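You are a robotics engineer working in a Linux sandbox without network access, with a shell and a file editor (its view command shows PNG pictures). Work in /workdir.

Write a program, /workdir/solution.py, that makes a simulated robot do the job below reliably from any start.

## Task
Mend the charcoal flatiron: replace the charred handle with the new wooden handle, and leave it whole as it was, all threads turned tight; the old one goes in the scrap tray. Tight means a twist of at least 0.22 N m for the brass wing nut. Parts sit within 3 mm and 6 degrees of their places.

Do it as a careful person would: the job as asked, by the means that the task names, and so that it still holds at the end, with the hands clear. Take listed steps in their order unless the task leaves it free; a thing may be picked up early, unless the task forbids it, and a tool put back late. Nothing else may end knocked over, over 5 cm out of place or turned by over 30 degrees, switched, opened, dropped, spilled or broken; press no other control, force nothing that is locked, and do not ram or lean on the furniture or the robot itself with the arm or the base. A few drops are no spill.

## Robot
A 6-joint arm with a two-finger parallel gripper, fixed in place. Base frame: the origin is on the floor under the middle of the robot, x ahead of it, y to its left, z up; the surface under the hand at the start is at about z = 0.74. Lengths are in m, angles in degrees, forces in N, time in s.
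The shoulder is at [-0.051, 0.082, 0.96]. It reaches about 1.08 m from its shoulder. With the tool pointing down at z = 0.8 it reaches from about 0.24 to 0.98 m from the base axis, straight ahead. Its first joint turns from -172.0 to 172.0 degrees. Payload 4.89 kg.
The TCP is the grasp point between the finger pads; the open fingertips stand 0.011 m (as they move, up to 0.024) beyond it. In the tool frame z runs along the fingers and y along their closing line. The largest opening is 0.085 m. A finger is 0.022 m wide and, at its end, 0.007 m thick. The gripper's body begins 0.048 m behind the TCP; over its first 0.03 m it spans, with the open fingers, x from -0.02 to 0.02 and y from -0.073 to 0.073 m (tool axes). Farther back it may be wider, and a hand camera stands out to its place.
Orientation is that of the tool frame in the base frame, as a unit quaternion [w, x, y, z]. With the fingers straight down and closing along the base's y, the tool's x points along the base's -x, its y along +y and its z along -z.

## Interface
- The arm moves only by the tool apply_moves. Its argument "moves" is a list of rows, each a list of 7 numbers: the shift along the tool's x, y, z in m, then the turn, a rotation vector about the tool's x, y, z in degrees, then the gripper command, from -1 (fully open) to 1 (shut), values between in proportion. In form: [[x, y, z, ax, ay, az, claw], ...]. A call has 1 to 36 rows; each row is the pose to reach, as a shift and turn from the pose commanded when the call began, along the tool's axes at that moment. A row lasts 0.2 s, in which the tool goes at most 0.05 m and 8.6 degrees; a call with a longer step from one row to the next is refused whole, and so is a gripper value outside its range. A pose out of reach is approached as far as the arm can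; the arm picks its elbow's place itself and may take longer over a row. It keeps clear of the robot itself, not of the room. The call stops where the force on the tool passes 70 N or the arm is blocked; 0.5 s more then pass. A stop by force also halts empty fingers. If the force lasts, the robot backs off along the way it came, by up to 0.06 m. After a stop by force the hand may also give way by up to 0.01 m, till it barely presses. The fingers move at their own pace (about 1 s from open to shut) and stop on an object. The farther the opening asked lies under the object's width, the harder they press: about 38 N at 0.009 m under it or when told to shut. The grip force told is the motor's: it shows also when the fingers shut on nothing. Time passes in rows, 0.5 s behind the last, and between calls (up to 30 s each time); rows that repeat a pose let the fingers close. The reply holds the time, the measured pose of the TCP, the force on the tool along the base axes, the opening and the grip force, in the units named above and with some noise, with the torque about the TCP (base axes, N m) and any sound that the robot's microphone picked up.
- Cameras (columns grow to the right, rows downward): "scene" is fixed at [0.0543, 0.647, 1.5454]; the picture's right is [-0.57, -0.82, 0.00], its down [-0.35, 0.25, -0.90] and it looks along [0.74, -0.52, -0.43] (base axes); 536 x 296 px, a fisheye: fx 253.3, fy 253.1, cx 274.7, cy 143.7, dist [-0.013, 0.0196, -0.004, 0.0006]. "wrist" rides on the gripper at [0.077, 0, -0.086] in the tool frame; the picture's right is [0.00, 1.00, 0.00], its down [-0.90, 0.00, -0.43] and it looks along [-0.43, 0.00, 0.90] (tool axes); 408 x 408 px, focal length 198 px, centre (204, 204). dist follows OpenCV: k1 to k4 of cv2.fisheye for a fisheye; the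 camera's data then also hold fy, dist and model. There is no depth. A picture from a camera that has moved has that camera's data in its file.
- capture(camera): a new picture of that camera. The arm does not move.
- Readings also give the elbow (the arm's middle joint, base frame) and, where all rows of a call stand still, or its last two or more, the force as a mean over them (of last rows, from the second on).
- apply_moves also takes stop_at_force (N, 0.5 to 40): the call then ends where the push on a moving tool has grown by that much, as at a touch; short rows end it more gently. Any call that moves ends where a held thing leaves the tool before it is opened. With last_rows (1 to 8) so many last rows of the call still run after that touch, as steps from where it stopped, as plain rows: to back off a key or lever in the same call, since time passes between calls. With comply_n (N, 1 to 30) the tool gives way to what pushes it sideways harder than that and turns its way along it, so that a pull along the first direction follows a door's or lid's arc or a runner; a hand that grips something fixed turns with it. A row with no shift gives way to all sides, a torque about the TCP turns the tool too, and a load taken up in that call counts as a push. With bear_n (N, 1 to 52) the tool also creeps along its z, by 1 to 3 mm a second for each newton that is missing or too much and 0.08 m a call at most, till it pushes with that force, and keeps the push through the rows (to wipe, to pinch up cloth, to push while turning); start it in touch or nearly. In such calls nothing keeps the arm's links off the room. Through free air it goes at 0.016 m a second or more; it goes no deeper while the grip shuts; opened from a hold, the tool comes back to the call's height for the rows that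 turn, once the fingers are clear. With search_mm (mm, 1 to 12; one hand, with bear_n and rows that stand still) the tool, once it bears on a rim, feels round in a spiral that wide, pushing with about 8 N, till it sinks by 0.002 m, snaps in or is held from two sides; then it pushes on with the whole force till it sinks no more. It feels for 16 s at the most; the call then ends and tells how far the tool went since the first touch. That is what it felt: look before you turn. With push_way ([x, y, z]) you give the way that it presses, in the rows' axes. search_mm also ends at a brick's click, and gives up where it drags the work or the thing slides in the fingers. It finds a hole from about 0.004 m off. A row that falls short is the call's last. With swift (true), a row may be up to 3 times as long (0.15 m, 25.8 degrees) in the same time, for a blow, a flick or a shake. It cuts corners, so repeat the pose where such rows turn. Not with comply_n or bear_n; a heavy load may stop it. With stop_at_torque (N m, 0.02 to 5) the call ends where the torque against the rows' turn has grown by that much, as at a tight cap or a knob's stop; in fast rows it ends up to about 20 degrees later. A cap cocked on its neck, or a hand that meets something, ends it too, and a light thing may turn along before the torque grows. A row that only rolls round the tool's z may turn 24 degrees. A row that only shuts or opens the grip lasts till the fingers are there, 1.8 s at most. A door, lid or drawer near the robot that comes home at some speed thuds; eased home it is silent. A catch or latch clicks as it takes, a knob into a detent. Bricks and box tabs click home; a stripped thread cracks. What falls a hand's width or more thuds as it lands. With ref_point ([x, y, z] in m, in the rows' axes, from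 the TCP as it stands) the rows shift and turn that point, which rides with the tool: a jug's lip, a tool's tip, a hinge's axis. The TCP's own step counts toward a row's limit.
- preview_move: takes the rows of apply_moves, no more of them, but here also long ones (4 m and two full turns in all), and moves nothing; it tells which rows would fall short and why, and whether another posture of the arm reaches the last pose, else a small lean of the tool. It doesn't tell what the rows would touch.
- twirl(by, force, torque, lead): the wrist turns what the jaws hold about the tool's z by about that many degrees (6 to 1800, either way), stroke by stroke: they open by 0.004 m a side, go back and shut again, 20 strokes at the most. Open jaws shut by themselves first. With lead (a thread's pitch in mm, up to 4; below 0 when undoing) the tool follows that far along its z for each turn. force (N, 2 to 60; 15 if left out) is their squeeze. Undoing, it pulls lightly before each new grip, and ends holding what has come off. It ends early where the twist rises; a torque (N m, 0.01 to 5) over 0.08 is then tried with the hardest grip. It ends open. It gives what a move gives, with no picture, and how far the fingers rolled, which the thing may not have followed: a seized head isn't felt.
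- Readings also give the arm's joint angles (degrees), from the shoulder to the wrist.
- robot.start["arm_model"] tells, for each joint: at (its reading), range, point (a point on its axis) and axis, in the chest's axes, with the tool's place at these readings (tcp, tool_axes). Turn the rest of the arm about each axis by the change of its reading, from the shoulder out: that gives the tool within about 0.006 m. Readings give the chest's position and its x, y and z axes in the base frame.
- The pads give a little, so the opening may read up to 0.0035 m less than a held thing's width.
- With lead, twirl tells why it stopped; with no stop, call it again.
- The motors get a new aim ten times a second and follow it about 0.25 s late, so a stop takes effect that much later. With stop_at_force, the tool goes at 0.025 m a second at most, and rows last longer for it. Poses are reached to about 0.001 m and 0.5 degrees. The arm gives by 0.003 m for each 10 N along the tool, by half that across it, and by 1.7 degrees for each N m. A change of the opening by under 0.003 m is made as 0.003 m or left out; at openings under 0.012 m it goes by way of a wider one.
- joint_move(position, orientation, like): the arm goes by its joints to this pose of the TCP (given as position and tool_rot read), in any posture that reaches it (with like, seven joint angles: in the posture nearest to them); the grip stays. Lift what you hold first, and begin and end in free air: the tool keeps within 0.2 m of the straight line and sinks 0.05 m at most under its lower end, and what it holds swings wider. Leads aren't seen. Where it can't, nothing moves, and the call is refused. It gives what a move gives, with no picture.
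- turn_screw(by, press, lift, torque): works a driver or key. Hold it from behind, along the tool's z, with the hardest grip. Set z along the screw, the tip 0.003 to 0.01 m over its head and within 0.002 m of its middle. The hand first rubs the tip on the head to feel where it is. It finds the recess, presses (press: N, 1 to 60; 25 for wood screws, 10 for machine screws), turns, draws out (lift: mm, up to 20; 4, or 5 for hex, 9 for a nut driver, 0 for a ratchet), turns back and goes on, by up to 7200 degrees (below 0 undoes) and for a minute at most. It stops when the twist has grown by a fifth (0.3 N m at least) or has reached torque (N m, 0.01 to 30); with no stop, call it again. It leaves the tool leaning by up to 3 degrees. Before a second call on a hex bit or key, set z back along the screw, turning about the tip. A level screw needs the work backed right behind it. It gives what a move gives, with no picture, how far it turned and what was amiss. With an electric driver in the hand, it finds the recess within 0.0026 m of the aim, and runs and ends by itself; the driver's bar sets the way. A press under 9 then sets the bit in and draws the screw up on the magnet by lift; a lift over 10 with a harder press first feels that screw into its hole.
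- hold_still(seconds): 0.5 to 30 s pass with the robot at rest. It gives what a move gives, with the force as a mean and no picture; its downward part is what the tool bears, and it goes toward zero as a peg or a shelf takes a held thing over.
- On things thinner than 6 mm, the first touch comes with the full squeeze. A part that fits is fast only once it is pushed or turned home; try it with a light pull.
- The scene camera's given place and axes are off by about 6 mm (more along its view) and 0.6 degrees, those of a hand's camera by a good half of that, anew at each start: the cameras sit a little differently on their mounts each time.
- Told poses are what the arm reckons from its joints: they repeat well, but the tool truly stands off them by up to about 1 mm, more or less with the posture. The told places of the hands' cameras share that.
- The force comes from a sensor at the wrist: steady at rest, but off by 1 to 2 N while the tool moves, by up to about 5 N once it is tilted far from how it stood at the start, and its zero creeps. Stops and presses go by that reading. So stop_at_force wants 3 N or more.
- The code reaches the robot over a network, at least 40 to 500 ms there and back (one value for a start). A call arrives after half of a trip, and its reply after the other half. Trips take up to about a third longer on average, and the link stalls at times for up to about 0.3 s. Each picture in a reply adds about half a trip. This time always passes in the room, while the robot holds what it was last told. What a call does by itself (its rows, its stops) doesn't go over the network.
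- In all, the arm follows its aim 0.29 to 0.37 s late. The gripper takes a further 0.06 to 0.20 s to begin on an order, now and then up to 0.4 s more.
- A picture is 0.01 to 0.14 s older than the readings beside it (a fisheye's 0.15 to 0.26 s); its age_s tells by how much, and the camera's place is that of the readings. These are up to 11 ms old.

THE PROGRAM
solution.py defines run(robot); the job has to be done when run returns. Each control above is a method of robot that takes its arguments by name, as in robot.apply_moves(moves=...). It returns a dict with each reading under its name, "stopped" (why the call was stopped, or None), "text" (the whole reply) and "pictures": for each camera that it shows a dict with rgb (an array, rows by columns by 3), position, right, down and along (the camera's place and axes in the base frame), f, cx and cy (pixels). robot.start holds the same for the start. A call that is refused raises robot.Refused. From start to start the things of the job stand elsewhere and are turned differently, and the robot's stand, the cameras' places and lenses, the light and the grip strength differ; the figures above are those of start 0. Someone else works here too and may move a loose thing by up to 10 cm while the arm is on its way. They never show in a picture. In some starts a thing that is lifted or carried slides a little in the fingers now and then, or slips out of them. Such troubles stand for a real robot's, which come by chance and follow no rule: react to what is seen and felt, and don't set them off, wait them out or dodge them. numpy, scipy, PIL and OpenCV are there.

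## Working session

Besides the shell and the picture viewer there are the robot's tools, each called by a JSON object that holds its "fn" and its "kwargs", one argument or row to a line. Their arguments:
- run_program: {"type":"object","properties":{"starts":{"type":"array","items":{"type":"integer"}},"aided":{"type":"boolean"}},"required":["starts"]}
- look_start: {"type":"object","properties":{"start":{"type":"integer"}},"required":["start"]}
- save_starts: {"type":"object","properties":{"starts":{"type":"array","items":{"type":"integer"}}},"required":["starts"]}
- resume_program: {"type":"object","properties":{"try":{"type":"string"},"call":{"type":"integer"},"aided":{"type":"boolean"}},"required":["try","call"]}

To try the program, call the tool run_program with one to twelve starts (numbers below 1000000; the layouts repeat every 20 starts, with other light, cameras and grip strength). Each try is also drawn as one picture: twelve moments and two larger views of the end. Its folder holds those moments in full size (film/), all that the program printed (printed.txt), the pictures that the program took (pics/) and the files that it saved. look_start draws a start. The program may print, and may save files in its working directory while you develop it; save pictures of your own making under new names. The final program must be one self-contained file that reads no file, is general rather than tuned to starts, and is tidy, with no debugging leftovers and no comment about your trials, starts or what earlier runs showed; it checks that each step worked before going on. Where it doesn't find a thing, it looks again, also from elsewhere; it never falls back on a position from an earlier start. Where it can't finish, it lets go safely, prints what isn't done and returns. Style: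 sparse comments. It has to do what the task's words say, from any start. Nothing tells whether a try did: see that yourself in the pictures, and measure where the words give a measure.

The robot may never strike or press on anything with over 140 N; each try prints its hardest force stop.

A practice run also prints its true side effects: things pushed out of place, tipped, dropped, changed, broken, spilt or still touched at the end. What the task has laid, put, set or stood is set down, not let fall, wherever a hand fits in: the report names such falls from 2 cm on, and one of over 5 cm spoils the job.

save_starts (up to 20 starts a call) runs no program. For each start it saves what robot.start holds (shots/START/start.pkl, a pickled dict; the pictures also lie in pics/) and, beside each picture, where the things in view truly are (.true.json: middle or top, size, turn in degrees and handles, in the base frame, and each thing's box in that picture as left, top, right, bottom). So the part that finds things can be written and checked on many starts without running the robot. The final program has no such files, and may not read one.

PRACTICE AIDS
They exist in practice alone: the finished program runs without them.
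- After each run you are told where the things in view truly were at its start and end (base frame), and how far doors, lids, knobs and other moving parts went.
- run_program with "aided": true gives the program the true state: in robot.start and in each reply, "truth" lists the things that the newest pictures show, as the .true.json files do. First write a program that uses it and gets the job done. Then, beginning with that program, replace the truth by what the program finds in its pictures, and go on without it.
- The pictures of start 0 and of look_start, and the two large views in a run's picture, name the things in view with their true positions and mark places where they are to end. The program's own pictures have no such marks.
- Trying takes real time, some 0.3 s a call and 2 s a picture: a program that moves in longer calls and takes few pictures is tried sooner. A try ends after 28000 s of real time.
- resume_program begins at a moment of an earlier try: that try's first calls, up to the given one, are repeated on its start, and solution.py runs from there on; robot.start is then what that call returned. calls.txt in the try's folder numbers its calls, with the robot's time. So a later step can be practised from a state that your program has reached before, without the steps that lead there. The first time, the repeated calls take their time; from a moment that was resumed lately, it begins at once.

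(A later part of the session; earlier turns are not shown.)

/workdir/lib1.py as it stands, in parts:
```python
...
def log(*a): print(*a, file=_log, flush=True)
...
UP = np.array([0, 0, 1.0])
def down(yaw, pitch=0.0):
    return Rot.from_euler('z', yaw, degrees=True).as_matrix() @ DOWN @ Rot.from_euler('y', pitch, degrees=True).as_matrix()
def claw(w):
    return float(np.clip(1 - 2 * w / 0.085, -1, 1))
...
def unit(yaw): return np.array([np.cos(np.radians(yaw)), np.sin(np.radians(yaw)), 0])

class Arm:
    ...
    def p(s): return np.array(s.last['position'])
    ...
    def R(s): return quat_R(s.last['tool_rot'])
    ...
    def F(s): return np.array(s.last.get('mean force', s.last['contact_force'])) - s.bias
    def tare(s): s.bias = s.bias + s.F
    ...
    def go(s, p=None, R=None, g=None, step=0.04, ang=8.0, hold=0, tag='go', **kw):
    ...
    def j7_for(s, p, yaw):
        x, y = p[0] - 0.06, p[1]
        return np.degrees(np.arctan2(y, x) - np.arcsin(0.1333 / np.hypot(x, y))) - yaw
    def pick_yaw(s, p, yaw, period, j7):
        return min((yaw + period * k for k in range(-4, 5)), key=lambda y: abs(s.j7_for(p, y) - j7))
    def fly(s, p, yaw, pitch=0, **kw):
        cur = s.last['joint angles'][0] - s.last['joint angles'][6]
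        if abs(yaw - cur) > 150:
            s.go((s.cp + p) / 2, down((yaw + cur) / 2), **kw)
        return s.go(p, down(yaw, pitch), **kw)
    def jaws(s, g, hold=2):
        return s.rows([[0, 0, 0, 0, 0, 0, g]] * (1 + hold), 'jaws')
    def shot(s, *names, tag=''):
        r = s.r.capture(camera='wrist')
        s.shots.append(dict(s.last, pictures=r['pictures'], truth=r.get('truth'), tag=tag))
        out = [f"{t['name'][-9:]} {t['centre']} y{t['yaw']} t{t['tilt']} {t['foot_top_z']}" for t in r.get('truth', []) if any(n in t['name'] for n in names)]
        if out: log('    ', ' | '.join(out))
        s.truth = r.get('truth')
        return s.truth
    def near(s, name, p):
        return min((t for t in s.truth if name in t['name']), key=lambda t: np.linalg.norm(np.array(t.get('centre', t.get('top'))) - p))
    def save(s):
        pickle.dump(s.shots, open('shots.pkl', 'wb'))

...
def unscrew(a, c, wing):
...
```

```bash
cd /workdir; cat runs/011*/log.txt | sed 's/wing nut \[0.477[^|]*//' | cut -c1-200
```

```text
go    t252 p[375.8 555.9 949.9] e[-0.2 -0.1 -0.1] y89.8 F[ 0.1 -0.3  0.2] Mz-0.02 o50.4 g0
go    t254 p[375.6 555.7 799.8] e[-0.4 -0.3 -0.2] y89.7 F[ 0.  -0.5  1.1] Mz0.0 o50.4 g0
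go    t255 p[375.5 555.4 778. ] e[-0.5 -0.6  0. ] y89.6 F[ 0.2 -0.1  0.8] Mz0.01 o50.4 g0
jaws  t257 p[375.5 555.4 778.1] e[-0.5 -0.6  0.1] y89.7 F[ 0.1 -0.2  1.2] Mz0.01 o35.7 g31
go    t259 p[375.8 556.1 939.9] e[-0.2  0.1 -0.1] y89.6 F[ 0.2 -0.2 -0.1] Mz-0.04 o35.7 g30
go    t261 p[358.5 655.8 940.2] e[-0.3  0.3  0.2] y129.9 F[ 0.  -0.8 -0.4] Mz-0.01 o35.7 g30
go    t263 p[358.6 655.6 926. ] e[-0.2  0.1  0. ] y129.9 F[-0.1 -0.6  0.6] Mz0.01 o35.7 g30
touch t265 p[358.  655.1 920.2] e[-0.8 -0.4  0. ] y129.9 F[0.3 1.  0.1] Mz0.0 o35.7 g38 stopped in row 8: force
      wing nut [0.358, 0.655, 0.903] y-140.0 t0 [0.894, 0.913] |  
press t267 p[358.  655.2 920.2] e[-0.8 -0.3  1.5] y129.9 F[-1.4 -2.2  2.4] Mz0.0 o35.7 g38
q     t269 p[358.1 655.2 920. ] e[-0.7 -0.3  1.3] y84.7 F[-1.7 -2.9  2.6] Mz0.04 o35.7 g38
q     t271 p[358.1 655.3 919.9] e[-0.7 -0.2  1.2] y40.0 F[-2.  -3.1  2.1] Mz0.03 o35.7 g38
q     t272 p[358.1 655.3 919.7] e[-0.7 -0.2  1. ] y-5.2 F[-1.7 -3.6  2.2] Mz0.04 o35.7 g38
q     t274 p[358.1 655.4 919.4] e[-0.7 -0.1  0.7] y-50.3 F[-2.  -3.1  2.7] Mz0.04 o35.7 g38
      wing nut [0.358, 0.656, 0.903] y40.0 t0 [0.893, 0.912] |  
pull  t276 p[358.1 655.5 919.4] e[-0.7  0.  -2.3] y-50.3 F[-1.3 -2.4 -3.1] Mz0.04 o35.7 g38
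back  t278 p[358.2 655.5 919.4] e[-0.6  0.  -0.3] y-50.3 F[-1.7 -3.   0.5] Mz0.03 o35.7 g38
st0   t284 p[358.  655.6 919.1] e[-0.7  0.3 -0.2] y-50.1 F[-1.9  2.2 -0.2] Mz0.04 o35.7 g30
st1   t290 p[357.8 656.  918.5] e[-0.7  0.6 -0.2] y-50.3 F[-2.4  2.2  0. ] Mz0.03 o35.7 g37
st2   t297 p[358.2 655.5 918.3] e[-0.1 -0.1  0.1] y-50.2 F[ 0.2  0.1 -0.1] Mz0.01 o35.7 g30
st3   t304 p[358.2 655.2 917.2] e[-0.1 -0.4 -0.5] y-50.2 F[ 0.2  0.  -0.5] Mz-0.01 o35.7 g37
st4   t311 p[357.9 655.3 917.9] e[-0.5 -0.3  0.7] y-50.2 F[-0.1 -0.1 -0.2] Mz0.0 o35.7 g31
st5   t318 p[358.3 655.1 917. ] e[-0.  -0.5  0.4] y-50.1 F[-0.4  0.3  0.2] Mz0.0 o35.7 g37
st6   t324 p[357.9 655.4 915.9] e[-0.4 -0.2 -0.3] y-50.2 F[ 0.2  1.1 -0.4] Mz0.0 o35.7 g31
st7   t331 p[358.3 655.1 915.8] e[-0.  -0.6  0.2] y-50.1 F[-0.  -0.  -0.4] Mz-0.01 o35.7 g30
st8   t337 p[358.4 655.  915.7] e[ 0.1 -0.7  0.6] y-50.4 F[ 2.  -1.2  2.6] Mz0.03 o35.7 g30
back  t342 p[357.8 655.6 916.2] e[-0.7 -0.   1.3] y129.8 F[-0.9 -0.7  0.9] Mz0.01 o35.7 g30
      wing nut [0.358, 0.656, 0.898] y-140.0 t0 [0.889, 0.908] |  
slow  t349 p[358.3 655.1 915.7] e[-0.2 -0.5  0.8] y-50.1 F[0.6 0.6 2.8] Mz0.03 o35.7 g37
back  t353 p[358.  655.4 916.2] e[-0.5 -0.3  1.3] y129.9 F[-0.5 -0.3  1.2] Mz0.0 o35.7 g31
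      wing nut [0.358, 0.656, 0.898] y40.0 t0 [0.888, 0.907] |  
slow  t360 p[358.1 655.4 915.7] e[-0.4 -0.3  0.8] y-50.1 F[0.4 0.7 2.8] Mz0.05 o35.7 g31
back  t365 p[358.1 655.4 916. ] e[-0.5 -0.3  1.2] y130.2 F[-0.6 -0.4  1. ] Mz-0.01 o35.7 g30
      wing nut [0.358, 0.656, 0.897] y-138.0 t0 [0.888, 0.907] |  
slow  t366 p[358.1 655.4 915.9] e[0. 0. 0.] y127.8 F[-0.3 -0.4 -0.5] Mz-0.06 o35.7 g30 stopped in row 2: the torque grew by the amount asked; the commanded pose is now the measured one
      wing nut [0.358, 0.656, 0.897] y-141.0 t0 [0.888, 0.907] |  |  flatiron [0.413, 0.656, 0.823] y0.0 t0 [0.752, 0.895]
bit   t368 p[358.1 655.4 915.9] e[0. 0. 0.] y125.5 F[-0.2  0.7 -0.7] Mz0.1 o35.7 g37
bit   t369 p[358.  655.4 915.9] e[-0.1  0.   0. ] y122.5 F[-0.   0.1 -0.6] Mz0.11 o35.7 g37
bit   t371 p[358.  655.4 915.9] e[-0.1  0.   0. ] y119.5 F[-0.4  0.1 -1. ] Mz0.16 o35.7 g37
bit   t372 p[358.  655.4 915.9] e[-0.1  0.   0. ] y116.4 F[-0.4  0.1 -0.9] Mz0.21 o35.7 g37
      wing nut [0.358, 0.656, 0.897] y-152.0 t0 [0.888, 0.907] |  |  flatiron [0.413, 0.656, 0.823] y0.0 t0 [0.752, 0.895]
bit   t374 p[358.  655.4 915.9] e[-0.1  0.   0. ] y113.8 F[ 0.   0.2 -0.5] Mz0.24 o35.7 g37
bit   t375 p[358.  655.5 915.9] e[-0.1  0.1  0. ] y110.5 F[ 0.1  1.2 -0.7] Mz0.22 o35.7 g37
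bit   t377 p[358.  655.5 915.9] e[-0.1  0.1  0. ] y107.7 F[-0.8  0.1 -0.8] Mz0.18 o35.7 g37
bit   t378 p[358.  655.7 915.8] e[-0.1  0.3 -0.1] y104.5 F[-0.4  0.4 -0.8] Mz0.25 o35.7 g37
      wing nut [0.358, 0.656, 0.897] y-160.0 t0 [0.888, 0.907] |  |  flatiron [0.413, 0.656, 0.823] y0.0 t0 [0.752, 0.895]
bit   t380 p[358.  655.7 915.7] e[-0.1  0.3 -0.2] y101.7 F[-0.   0.4 -0.7] Mz0.2 o35.7 g37
bit   t382 p[358.  655.8 915.7] e[-0.1  0.4 -0.2] y98.3 F[ 0.4  0.2 -0.8] Mz0.14 o35.7 g36
bit   t383 p[358.  655.8 915.7] e[-0.1  0.4 -0.2] y95.2 F[ 0.3  0.4 -0. ] Mz0.06 o35.1 g35
bit   t384 p[358.  655.8 915.7] e[-0.1  0.4 -0.2] y91.9 F[ 0.2  0.2 -0.1] Mz0.0 o34.8 g34
      wing nut [0.358, 0.656, 0.897] y-160.0 t0 [0.888, 0.907] |  |  flatiron [0.413, 0.656, 0.823] y0.0 t0 [0.752, 0.895]
bit   t386 p[358.  655.8 915.7] e[-0.1  0.4 -0.2] y89.0 F[ 0.1  0.1 -0.3] Mz-0.05 o34.5 g32
bit   t388 p[358.1 655.8 915.7] e[ 0.   0.4 -0.2] y86.1 F[ 0.4  0.2 -0.4] Mz-0.09 o33.9 g22
bit   t390 p[358.1 655.7 915.7] e[ 0.   0.3 -0.2] y83.0 F[ 0.2  0.3 -0.3] Mz-0.13 o33.3 g19
bit   t392 p[358.1 655.7 915.7] e[ 0.   0.3 -0.2] y80.0 F[-0.1  0.6 -0.3] Mz-0.17 o32.4 g21
      wing nut [0.358, 0.656, 0.897] y-160.0 t0 [0.888, 0.907] |  |  flatiron [0.413, 0.656, 0.823] y0.0 t0 [0.752, 0.895]
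jaws  t394 p[358.1 655.7 915.7] e[ 0.   0.3 -0.2] y80.0 F[-0.1  0.6 -0.6] Mz-0.03 o47.1 g0
      wing nut [0.358, 0.656, 0.897] y-160.0 t0 [0.888, 0.907] |  |  flatiron [0.413, 0.656, 0.823] y0.0 t0 [0.752, 0.895]
```

```bash
cd /workdir; cat lib1.py > solution.py; cat >> solution.py <<'EOF'

def stretch(p, R):
    w = p - 0.242 * R[:, 2] - np.array([0.06, 0, 0.96])
    az = np.arctan2(w[1], w[0]) - np.arcsin(0.1333 / np.hypot(w[0], w[1]))
    e = np.array([np.cos(az), np.sin(az), 0])
    z = np.array([R[:, 2] @ e, R[2, 2]]); z /= np.linalg.norm(z)
    return np.hypot(w @ e + 0.0997 * z[1], w[2] - 0.0997 * z[0])

def lost(a): return a.last['grip_force'] < 8

def look_round(a, name, p):
    t = a.near(name, p); c = np.array(t['centre']); print('LOST', t, 'at', a.p, a.last['t'])
    az = np.degrees(np.arctan2(c[1], c[0]))
    a.go([*a.cp[:2], 0.98], g=-1)
    for dy in (-60, 60):
        a.fly(np.array([*c[:2], 0.95]), az + dy); a.shot(name, tag='fallen')
    return a.near(name, c)

def screw_on(a, c, wing, last):
    yaw0 = a.pick_yaw(c, wing + 90 + 28, 180, -85)
    a.fly(np.array([*c[:2], 0.945]), yaw0)
    if lost(a): return False
    a.go([*c[:2], 0.930], hold=3); a.shot('nut', tag='nut_over'); a.tare()
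    if lost(a): return False
    n = a.near('nut', a.p); off = np.array(n['centre']) - a.p
    log('off', off, n['tilt'])
    if n['tilt'] > 2 or np.hypot(*off[:2]) > 0.0012: print('SLID nut', off, n['tilt'])
    c = c - off * (np.abs(off) > 0.0012)
    a.go([*c[:2], 0.928])
    a.go([*c[:2], 0.912], step=0.001, stop_at_force=4, tag='touch')
    a.go(a.cp - 0.0015 * UP, hold=2, tag='press')
    a.rows([[0, 0, 0, 0, 0, 22.5 * i, S] for i in (1, 2, 3, 4, 5, 6, 7, 8, 8, 8)], 'first')
    a.go(a.cp + 0.003 * UP, hold=3, tag='pull')
    if a.F[2] > -1.5: print('not engaged'); return None
    a.go(a.cp - 0.002 * UP, hold=3, tag='back')
    for k in range(11):
        x, y = (a.cR.T @ (np.array([*a.F[:2], 0]) * 0.00008))[:2]
        z = np.clip(0.0005 - a.F[2] * 0.00015, -0.001, 0.001)
        rows = [[0, 0, 0, 0, 0, 0, O], [x, y, z, 0, 0, 0, O]]
        rows += [[x, y, z, 0, 0, -22.5 * i, O] for i in range(1, 9)]
        rows += [[x, y, z, 0, 0, -180, O]] * 1 + [[x, y, z, 0, 0, -180, S]]
        rows += [[x, y, z, 0, 0, -180 + (22.5 if k < 10 else 18) * i, S] for i in range(1, 9)]
        a.rows(rows + rows[-1:] * 2, f'st{k}')
    a.jaws(O); a.shot('nut', tag='nut_seat')
    a.rows([[0, 0, 0, 0, 0, -22.5 * i, O] for i in (1, 2, 3, 4, 4)])
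    a.jaws(claw(0.024))
    a.go([*a.cp[:2], 0.9150], hold=2); a.jaws(claw(0.0175) if last else 1)
    G = a.g
    a.rows([[0, 0, 0, 0, 0, 9 * i, G] for i in (1, 2, 3, 4, 5, 6, 6, 6)], 'slack')
    for k in range(30 if last else 14):
        r = a.rows([[0, 0, 0, 0, 0, 4, G]] * 3, 'bit')
        if k % 4 == 3: a.shot('nut', 'iron', tag='tighten')
        if not last and r['moment'][2] > 0.3 or 'crack' in r['text']: break
    a.jaws(claw(0.03)); a.go([*a.cp[:2], 0.96]); a.shot('nut', 'iron', tag='done')
    return True

def job(a, robot):
    a.truth = robot.start['truth']
    h = a.near('charred', 0); hc = np.array(h['centre']); u = unit(h['yaw']); v = unit(h['yaw'] + 90)
    tray = np.array([t for t in a.truth if t['name'] == 'scrap'][0]['top'])
    if v @ hc > 0: v = -v
    face = np.degrees(np.arctan2(-v[1], -v[0]))
    a.go([*a.p[:2], 1.04], down(0))
    a.fly(np.array([*(hc + 0.03 * v)[:2], 1.04]), face); a.shot(tag='over')
    az = a.j7_for(hc, 0)
    for dy in (135, 45, -45, -135):
        a.fly(np.array([*hc[:2], 0.96]), az + dy, hold=2); a.shot(tag='cal')
    a.go([*hc[:2], 0.925], g=1, hold=4)
    a.go([*hc[:2], 0.91], step=0.001, stop_at_force=3, tag='ztouch')
    a.go([*hc[:2], 0.96])
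    spots = []
    for sgn in (-1, 1):
        unscrew(a, hc + sgn * 0.068 * u, h['yaw'])
        spot = hc + sgn * 0.05 * u + 0.1 * v
        if not lost(a): a.fly(np.array([*spot[:2], 0.95]), face)
        if not lost(a): a.go([*spot[:2], 0.79], hold=1); a.shot('nut', tag='nut_low')
        if not lost(a): a.go([*spot[:2], 0.770], step=0.002, stop_at_force=3)
        if lost(a):
            a.shot('nut'); t = look_round(a, 'nut', a.p - 0.15 * UP)
            spots.append(np.array(t['centre'])); continue
        a.jaws(claw(0.05)); spots.append(spot)
        a.go([*spot[:2], 0.83]); a.shot('nut', tag='nut_down')
        a.go([*spot[:2], 0.96])
    y1 = h['yaw'] if u @ (hc - [0.06, 0, 0]) > 0 else h['yaw'] + 180
    pitch = next(p for p in (0, -15, -25, -32) if stretch(tray + 0.09 * UP, down(face, p)) < 0.80)
    print('pitch', pitch)
    dip = 0.0239 * np.cos(np.radians(pitch)) - 0.011 * np.sin(np.radians(pitch)) + 0.002
    back = down(y1, pitch)[:, 2] * 0.015 * [1, 1, 0]
    a.fly(np.array([*(hc - back)[:2], 0.95]), y1, pitch, g=claw(0.05))
    a.go([*(hc - back)[:2], 0.872 + dip], step=0.02, hold=3); a.tare()
    a.jaws(claw(0.018))
    a.go(a.cp + 0.03 * UP, step=0.005, tag='lift')
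    if not lost(a): a.go(a.cp + 0.02 * UP)
    tp = tray - down(face, pitch)[:, 2] * 0.015 * [1, 1, 0]
    if not lost(a): a.go([*(0.5 * (tp + hc))[:2], 0.95], down(face, pitch))
    if not lost(a): a.go([*tp[:2], 0.87]); a.shot('charred', tag='old_hand')
    if not lost(a): a.go([*tp[:2], 0.768 + dip], hold=2)
    if not lost(a): a.go([*tp[:2], 0.745 + dip], step=0.002, stop_at_force=3)
    if lost(a):
        a.shot('charred'); look_round(a, 'charred', 0)
    else:
        a.jaws(claw(0.045)); a.go([*tp[:2], 0.88]); a.shot('charred', tag='old_down')
    a.go([*(0.5 * (tp + hc))[:2], 0.96], down(face))
    a.go([*hc[:2], 0.96], down(face), g=-1, hold=2); a.shot('iron', tag='bare')
    a.fly(np.array([*hc[:2], 0.95]), y1, hold=2); a.shot('iron', tag='bare')
    studs = np.mean([t['centre'] for t in a.truth if 'iron' in t['name']], 0)
    for tries in range(2):
        n = a.near('new', 0); c = np.array(n['centre']); y = a.pick_yaw(c, n['yaw'], 180, 0)
        a.fly(np.array([*c[:2], 0.96]), y); a.shot('new', tag='new_high')
        n = a.near('new', 0); c2 = np.array(n['centre'])
        a.go([*c2[:2], 0.83], g=claw(0.06)); a.shot('new', tag='new_low')
        n = a.near('new', 0); c3 = np.array(n['centre']); y = a.pick_yaw(c, n['yaw'], 180, 0)
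        if np.linalg.norm(c3 - c) > 0.003: print('MOVED', c, c2, c3)
        if n['tilt'] > 2: print('tilted', n); return
        a.fly(np.array([*c3[:2], 0.82]), y)
        a.go([*c3[:2], c3[2] + 0.016], step=0.02, hold=2)
        a.jaws(claw(0.018)); a.shot('new', tag='new_grip')
        a.go([*c3[:2], 0.94])
        if not lost(a): a.fly(np.array([*hc[:2], 0.94]), y1)
        if not lost(a): a.go([*hc[:2], 0.926], hold=3); a.shot('new', tag='new_over'); a.tare()
        if not lost(a): break
        a.shot('new'); look_round(a, 'new', 0)
    else: return
    n = a.near('new', 0); off = np.array(n['centre']) - a.p; log('off', off)
    if n['tilt'] > 1 or np.hypot(*off[:2]) > 0.0012: print('SLID new', off, n['tilt'])
    a.go([*(hc - off * (np.abs(off) > 0.0012))[:2], 0.925])
    a.go(a.cp - 0.034 * UP, step=0.002, stop_at_force=6, tag='ins'); a.shot('new', 'iron', tag='new_in')
    if a.p[2] > 0.903: print('not in', a.p); return
    a.jaws(claw(0.05))
    a.go([*hc[:2], 0.96])
    a.fly(np.array([*hc[:2], 0.96]), face, hold=2); a.shot('new', 'iron', tag='new_on')
    for sgn, spot in zip((-1, 1), spots):
        for tries in range(2):
            a.fly(np.array([*spot[:2], 0.96]), face, g=claw(0.05)); a.shot('nut', tag='nut_high')
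            n = a.near('nut', spot * [1, 1, 0] + 0.76 * UP); c = np.array(n['centre'])
            if np.linalg.norm((c - spot)[:2]) > 0.004: print('MOVED nut', spot, n)
            if n['tilt'] > 2 or c[2] > 0.765 or abs((c - hc) @ v) < 0.09: print('awkward', n); return
            a.fly(np.array([*c[:2], 0.82]), a.pick_yaw(c, n['yaw'] + 90, 180, a.j7_for(c, face))); a.shot('nut', tag='nut_pre')
            a.go([*c[:2], c[2] + 0.017], step=0.02, hold=2); a.jaws(S)
            a.go([*c[:2], 0.945])
            r = not lost(a) and screw_on(a, hc + sgn * 0.068 * u, h['yaw'], sgn > 0)
            if r is None: return
            if r: break
            a.shot('nut'); spot = np.array(look_round(a, 'nut', a.p - 0.15 * UP)['centre'])
        else: return
    print('finished')

def run(robot):
    a = Arm(robot)
    try: job(a, robot)
    finally: a.save()
EOF
```

```text
(no output)
```

{"fn": "run_program", "kwargs": {
  "starts": [1,2,3,5,7,8,9,11,14,15,16,18],
  "aided": true
}}

```text
start 1: the program ran to its end; ended at 569 s after 236 calls; force stops 0; side effects: none; picture: runs/012_start1/film.png
truly, at the start (base frame, m): new wooden handle middle [0.143, -0.736, 0.762], turned -45.0 degrees; charred handle middle [0.376, -0.645, 0.882], turned 0.0 degrees; scrap top [0.605, -0.65, 0.756], turned 0.0 degrees
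truly, at the end (base frame, m): new wooden handle middle [0.374, -0.647, 0.882], turned -1.0 degrees; brass wing nut middle [0.307, -0.645, 0.897], turned 10.0 degrees; brass wing nut middle [0.443, -0.648, 0.897], turned -28.0 degrees; charred handle middle [0.605, -0.65, 0.766], turned -90.0 degrees; scrap top [0.605, -0.65, 0.756], turned 0.0 degrees; charcoal flatiron middle [0.362, -0.646, 0.823], turned -1.0 degrees; teal work board middle [0.37, -0.655, 0.746], turned 0.0 degrees; scrap tray middle [0.605, -0.65, 0.764], turned 0.0 degrees; large gear middle [0.435, -0.44, 0.584], turned 0.0 degrees
pitch 0
finished

start 2: the program ran to its end; ended at 592 s after 235 calls; force stops 0; side effects: none; picture: runs/012_start2/film.png
truly, at the start (base frame, m): new wooden handle middle [0.099, 0.731, 0.762], turned -7.0 degrees; brass wing nut middle [0.308, 0.655, 0.897], turned 0.0 degrees; brass wing nut middle [0.444, 0.655, 0.897], turned 0.0 degrees; charred handle middle [0.376, 0.655, 0.882], turned 0.0 degrees; scrap top [0.605, 0.65, 0.756], turned 0.0 degrees
truly, at the end (base frame, m): new wooden handle middle [0.375, 0.655, 0.882], turned -1.0 degrees; brass wing nut middle [0.308, 0.656, 0.897], turned -173.0 degrees; brass wing nut middle [0.444, 0.654, 0.897], turned 117.0 degrees; charred handle middle [0.605, 0.651, 0.766], turned 90.0 degrees; scrap top [0.605, 0.65, 0.756], turned 0.0 degrees; charcoal flatiron middle [0.362, 0.656, 0.823], turned -1.0 degrees; teal work board middle [0.37, 0.645, 0.746], turned 0.0 degrees; scrap tray middle [0.605, 0.65, 0.764], turned 0.0 degrees
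pitch 0
finished

start 3: the program ran to its end; ended at 576 s after 234 calls; force stops 0; side effects: none; picture: runs/012_start3/film.png
truly, at the start (base frame, m): new wooden handle middle [0.118, 0.757, 0.762], turned -125.0 degrees; brass wing nut middle [0.308, 0.655, 0.897], turned 0.0 degrees; brass wing nut middle [0.444, 0.655, 0.897], turned 0.0 degrees; charred handle middle [0.376, 0.655, 0.882], turned 0.0 degrees; scrap top [0.605, 0.65, 0.756], turned 0.0 degrees; charcoal flatiron middle [0.363, 0.655, 0.823], turned 0.0 degrees; teal work board middle [0.37, 0.645, 0.746], turned 0.0 degrees
truly, at the end (base frame, m): new wooden handle middle [0.375, 0.655, 0.882], turned 179.0 degrees; brass wing nut middle [0.308, 0.656, 0.897], turned -170.0 degrees; brass wing nut middle [0.444, 0.654, 0.897], turned 117.0 degrees; charred handle middle [0.605, 0.65, 0.766], turned 90.0 degrees; scrap top [0.605, 0.65, 0.756], turned 0.0 degrees; charcoal flatiron middle [0.363, 0.655, 0.823], turned -1.0 degrees; teal work board middle [0.37, 0.645, 0.746], turned 0.0 degrees; scrap tray middle [0.605, 0.65, 0.764], turned 0.0 degrees
pitch 0
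SLID new [ 1.30e-03 -1.00e-04 -1.53e-02] 0
finished

start 5: the program ran to its end; ended at 576 s after 234 calls; force stops 0; side effects: none; picture: runs/012_start5/film.png
truly, at the start (base frame, m): new wooden handle middle [0.069, 0.74, 0.762], turned -135.0 degrees; brass wing nut middle [0.258, 0.755, 0.897], turned 0.0 degrees; brass wing nut middle [0.394, 0.755, 0.897], turned 0.0 degrees; charred handle middle [0.326, 0.755, 0.882], turned 0.0 degrees; scrap top [0.555, 0.75, 0.756], turned 0.0 degrees
truly, at the end (base frame, m): new wooden handle middle [0.326, 0.755, 0.882], turned 179.0 degrees; brass wing nut middle [0.258, 0.756, 0.897], turned -170.0 degrees; brass wing nut middle [0.394, 0.754, 0.897], turned 118.0 degrees; charred handle middle [0.556, 0.75, 0.766], turned 90.0 degrees; scrap top [0.555, 0.75, 0.756], turned 0.0 degrees; charcoal flatiron middle [0.313, 0.755, 0.823], turned -1.0 degrees; teal work board middle [0.32, 0.745, 0.746], turned 0.0 degrees; scrap tray middle [0.555, 0.75, 0.764], turned 0.0 degrees; small t-shirt middle [0.8, 0.788, 0.772], its own corners (two of the hem, then the upper outer ends) [[0.829, 0.69, 0.746], [0.842, 0.779, 0.742], [0.872, 0.859, 0.743], [0.706, 0.753, 0.741]], the middle of its top edge [0.765, 0.887, 0.749], 23% lying open
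pitch 0
finished

start 7: the program ran to its end; ended at 584 s after 234 calls; force stops 0; side effects: none; picture: runs/012_start7/film.png
truly, at the start (base frame, m): new wooden handle middle [0.297, 0.609, 0.762], turned 76.0 degrees; brass wing nut middle [0.408, 0.705, 0.897], turned 0.0 degrees; brass wing nut middle [0.544, 0.705, 0.897], turned 0.0 degrees; charred handle middle [0.476, 0.705, 0.882], turned 0.0 degrees; scrap top [0.705, 0.7, 0.756], turned 0.0 degrees
truly, at the end (base frame, m): new wooden handle middle [0.475, 0.705, 0.882], turned -1.0 degrees; brass wing nut middle [0.408, 0.706, 0.897], turned -169.0 degrees; brass wing nut middle [0.544, 0.704, 0.897], turned 117.0 degrees; charred handle middle [0.705, 0.699, 0.766], turned 90.0 degrees; scrap top [0.705, 0.7, 0.756], turned 0.0 degrees; charcoal flatiron middle [0.463, 0.705, 0.823], turned -1.0 degrees; teal work board middle [0.47, 0.695, 0.746], turned 0.0 degrees; scrap tray middle [0.705, 0.7, 0.764], turned 0.0 degrees
pitch -25
finished

start 8: the program ran to its end; ended at 326 s after 103 calls; force stops 0; side effects: none; picture: runs/012_start8/film.png
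truly, at the start (base frame, m): new wooden handle middle [0.597, 0.046, 0.762], turned 40.0 degrees; brass wing nut middle [0.645, 0.308, 0.897], turned 90.0 degrees; brass wing nut middle [0.645, 0.444, 0.897], turned 90.0 degrees; charred handle middle [0.645, 0.376, 0.882], turned 90.0 degrees; scrap top [0.65, 0.605, 0.756], turned 90.0 degrees
truly, at the end (base frame, m): new wooden handle middle [0.597, 0.045, 0.762], turned 40.0 degrees; brass wing nut middle [0.545, 0.326, 0.761], turned 93.0 degrees; brass wing nut middle [0.544, 0.426, 0.761], turned 90.0 degrees; charred handle middle [0.65, 0.605, 0.766], turned 0.0 degrees; scrap top [0.65, 0.605, 0.756], turned 90.0 degrees; charcoal flatiron middle [0.645, 0.363, 0.823], turned 90.0 degrees; teal work board middle [0.655, 0.37, 0.746], turned 90.0 degrees
pitch 0
tilted {'name': 'new wooden handle', 'centre': [0.597, 0.045, 0.762], 'size': [0.162, 0.028, 0.021], 'yaw': 40.0, 'tilt': 11, 'foot_top_z': [0.74, 0.784]}

start 9: the program ran to its end; ended at 613 s after 233 calls; force stops 0; side effects: none; picture: runs/012_start9/film.png
truly, at the start (base frame, m): new wooden handle middle [0.03, 0.737, 0.762], turned 137.0 degrees; brass wing nut middle [0.258, 0.705, 0.897], turned 0.0 degrees; brass wing nut middle [0.394, 0.705, 0.897], turned 0.0 degrees; charred handle middle [0.326, 0.705, 0.882], turned 0.0 degrees; scrap top [0.555, 0.7, 0.756], turned 0.0 degrees
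truly, at the end (base frame, m): new wooden handle middle [0.325, 0.705, 0.882], turned -1.0 degrees; brass wing nut middle [0.258, 0.706, 0.897], turned -167.0 degrees; brass wing nut middle [0.394, 0.704, 0.897], turned 117.0 degrees; charred handle middle [0.555, 0.7, 0.766], turned 90.0 degrees; scrap top [0.555, 0.7, 0.756], turned 0.0 degrees; charcoal flatiron middle [0.312, 0.705, 0.823], turned -1.0 degrees; teal work board middle [0.32, 0.695, 0.746], turned 0.0 degrees; scrap tray middle [0.555, 0.7, 0.764], turned 0.0 degrees
pitch 0
finished

start 11: the program ran to its end; ended at 585 s after 234 calls; force stops 0; side effects: none; picture: runs/012_start11/film.png
truly, at the start (base frame, m): new wooden handle middle [0.012, 0.747, 0.762], turned 50.0 degrees; charred handle middle [0.276, 0.705, 0.882], turned 0.0 degrees; scrap top [0.505, 0.7, 0.756], turned 0.0 degrees
truly, at the end (base frame, m): new wooden handle middle [0.275, 0.705, 0.882], turned -1.0 degrees; brass wing nut middle [0.208, 0.706, 0.897], turned -170.0 degrees; brass wing nut middle [0.344, 0.704, 0.897], turned 116.0 degrees; charred handle middle [0.506, 0.7, 0.766], turned 90.0 degrees; scrap top [0.505, 0.7, 0.756], turned 0.0 degrees; charcoal flatiron middle [0.262, 0.705, 0.823], turned -1.0 degrees; teal work board middle [0.27, 0.695, 0.746], turned 0.0 degrees; scrap tray middle [0.505, 0.7, 0.764], turned 0.0 degrees
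pitch 0
finished

start 14: the program ran to its end; ended at 623 s after 234 calls; force stops 0; side effects: none; picture: runs/012_start14/film.png
truly, at the start (base frame, m): new wooden handle middle [0.103, 0.769, 0.762], turned 12.0 degrees; brass wing nut middle [0.308, 0.705, 0.897], turned 0.0 degrees; brass wing nut middle [0.444, 0.705, 0.897], turned 0.0 degrees; charred handle middle [0.376, 0.705, 0.882], turned 0.0 degrees; scrap top [0.605, 0.7, 0.756], turned 0.0 degrees
truly, at the end (base frame, m): new wooden handle middle [0.375, 0.705, 0.882], turned -1.0 degrees; brass wing nut middle [0.308, 0.706, 0.897], turned -169.0 degrees; brass wing nut middle [0.444, 0.704, 0.897], turned 116.0 degrees; charred handle middle [0.604, 0.701, 0.766], turned 90.0 degrees; scrap top [0.605, 0.7, 0.756], turned 0.0 degrees; charcoal flatiron middle [0.362, 0.705, 0.823], turned -1.0 degrees; teal work board middle [0.37, 0.695, 0.746], turned 0.0 degrees; scrap tray middle [0.605, 0.7, 0.764], turned 0.0 degrees
pitch 0
finished

start 15: the program ran to its end; ended at 648 s after 238 calls; force stops 0; side effects: none; picture: runs/012_start15/film.png
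truly, at the start (base frame, m): new wooden handle middle [0.601, 0.046, 0.762], turned 112.0 degrees; brass wing nut middle [0.645, 0.208, 0.897], turned 90.0 degrees; charred handle middle [0.645, 0.276, 0.882], turned 90.0 degrees; scrap top [0.65, 0.505, 0.756], turned 90.0 degrees; charcoal flatiron middle [0.645, 0.262, 0.823], turned 90.0 degrees; teal work board middle [0.655, 0.27, 0.746], turned 90.0 degrees
truly, at the end (base frame, m): new wooden handle middle [0.646, 0.274, 0.882], turned -91.0 degrees; brass wing nut middle [0.644, 0.207, 0.897], turned 97.0 degrees; brass wing nut middle [0.647, 0.343, 0.897], turned 61.0 degrees; charred handle middle [0.651, 0.505, 0.766], turned 0.0 degrees; scrap top [0.65, 0.505, 0.756], turned 90.0 degrees; charcoal flatiron middle [0.645, 0.261, 0.823], turned 89.0 degrees; teal work board middle [0.655, 0.27, 0.746], turned 90.0 degrees; scrap tray middle [0.65, 0.505, 0.764], turned 90.0 degrees
pitch 0
finished

start 16: the program ran to its end; ended at 646 s after 238 calls; force stops 0; side effects: none; picture: runs/012_start16/film.png
truly, at the start (base frame, m): new wooden handle middle [0.687, 0.066, 0.762], turned 115.0 degrees; brass wing nut middle [0.645, 0.308, 0.897], turned 90.0 degrees; brass wing nut middle [0.645, 0.444, 0.897], turned 90.0 degrees; charred handle middle [0.645, 0.376, 0.882], turned 90.0 degrees; scrap top [0.65, 0.605, 0.756], turned 90.0 degrees; charcoal flatiron middle [0.645, 0.362, 0.823], turned 90.0 degrees; teal work board middle [0.655, 0.37, 0.746], turned 90.0 degrees
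truly, at the end (base frame, m): new wooden handle middle [0.646, 0.374, 0.882], turned -91.0 degrees; brass wing nut middle [0.645, 0.307, 0.897], turned 100.0 degrees; brass wing nut middle [0.647, 0.443, 0.897], turned 61.0 degrees; charred handle middle [0.65, 0.604, 0.766], turned 0.0 degrees; scrap top [0.65, 0.605, 0.756], turned 90.0 degrees; charcoal flatiron middle [0.646, 0.361, 0.823], turned 89.0 degrees; teal work board middle [0.655, 0.37, 0.746], turned 90.0 degrees; scrap tray middle [0.65, 0.605, 0.764], turned 90.0 degrees
pitch 0
finished

start 18: the program ran to its end; ended at 609 s after 259 calls; force stops 0; side effects: none; picture: runs/012_start18/film.png
truly, at the start (base frame, m): new wooden handle middle [0.212, 0.681, 0.762], turned 124.0 degrees; brass wing nut middle [0.408, 0.705, 0.897], turned 0.0 degrees; charred handle middle [0.476, 0.705, 0.882], turned 0.0 degrees; scrap top [0.705, 0.7, 0.756], turned 0.0 degrees
truly, at the end (base frame, m): new wooden handle middle [0.475, 0.705, 0.882], turned -1.0 degrees; brass wing nut middle [0.408, 0.706, 0.897], turned 148.0 degrees; brass wing nut middle [0.544, 0.704, 0.897], turned 116.0 degrees; charred handle middle [0.704, 0.7, 0.766], turned 90.0 degrees; scrap top [0.705, 0.7, 0.756], turned 0.0 degrees; charcoal flatiron middle [0.462, 0.705, 0.823], turned -1.0 degrees; teal work board middle [0.47, 0.695, 0.746], turned 0.0 degrees; scrap tray middle [0.705, 0.7, 0.764], turned 0.0 degrees
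pitch -25
MOVED [0.212 0.681 0.762] [0.212 0.681 0.762] [0.229 0.718 0.762]
LOST {'name': 'new wooden handle', 'centre': [0.222, 0.731, 0.762], 'size': [0.162, 0.028, 0.021], 'yaw': 127.0, 'tilt': 0, 'foot_top_z': [0.752, 0.773]} at [0.2283 0.7181 0.8892] 291.0
SLID new [-1.20e-03  1.00e-04 -1.65e-02] 0
finished
```

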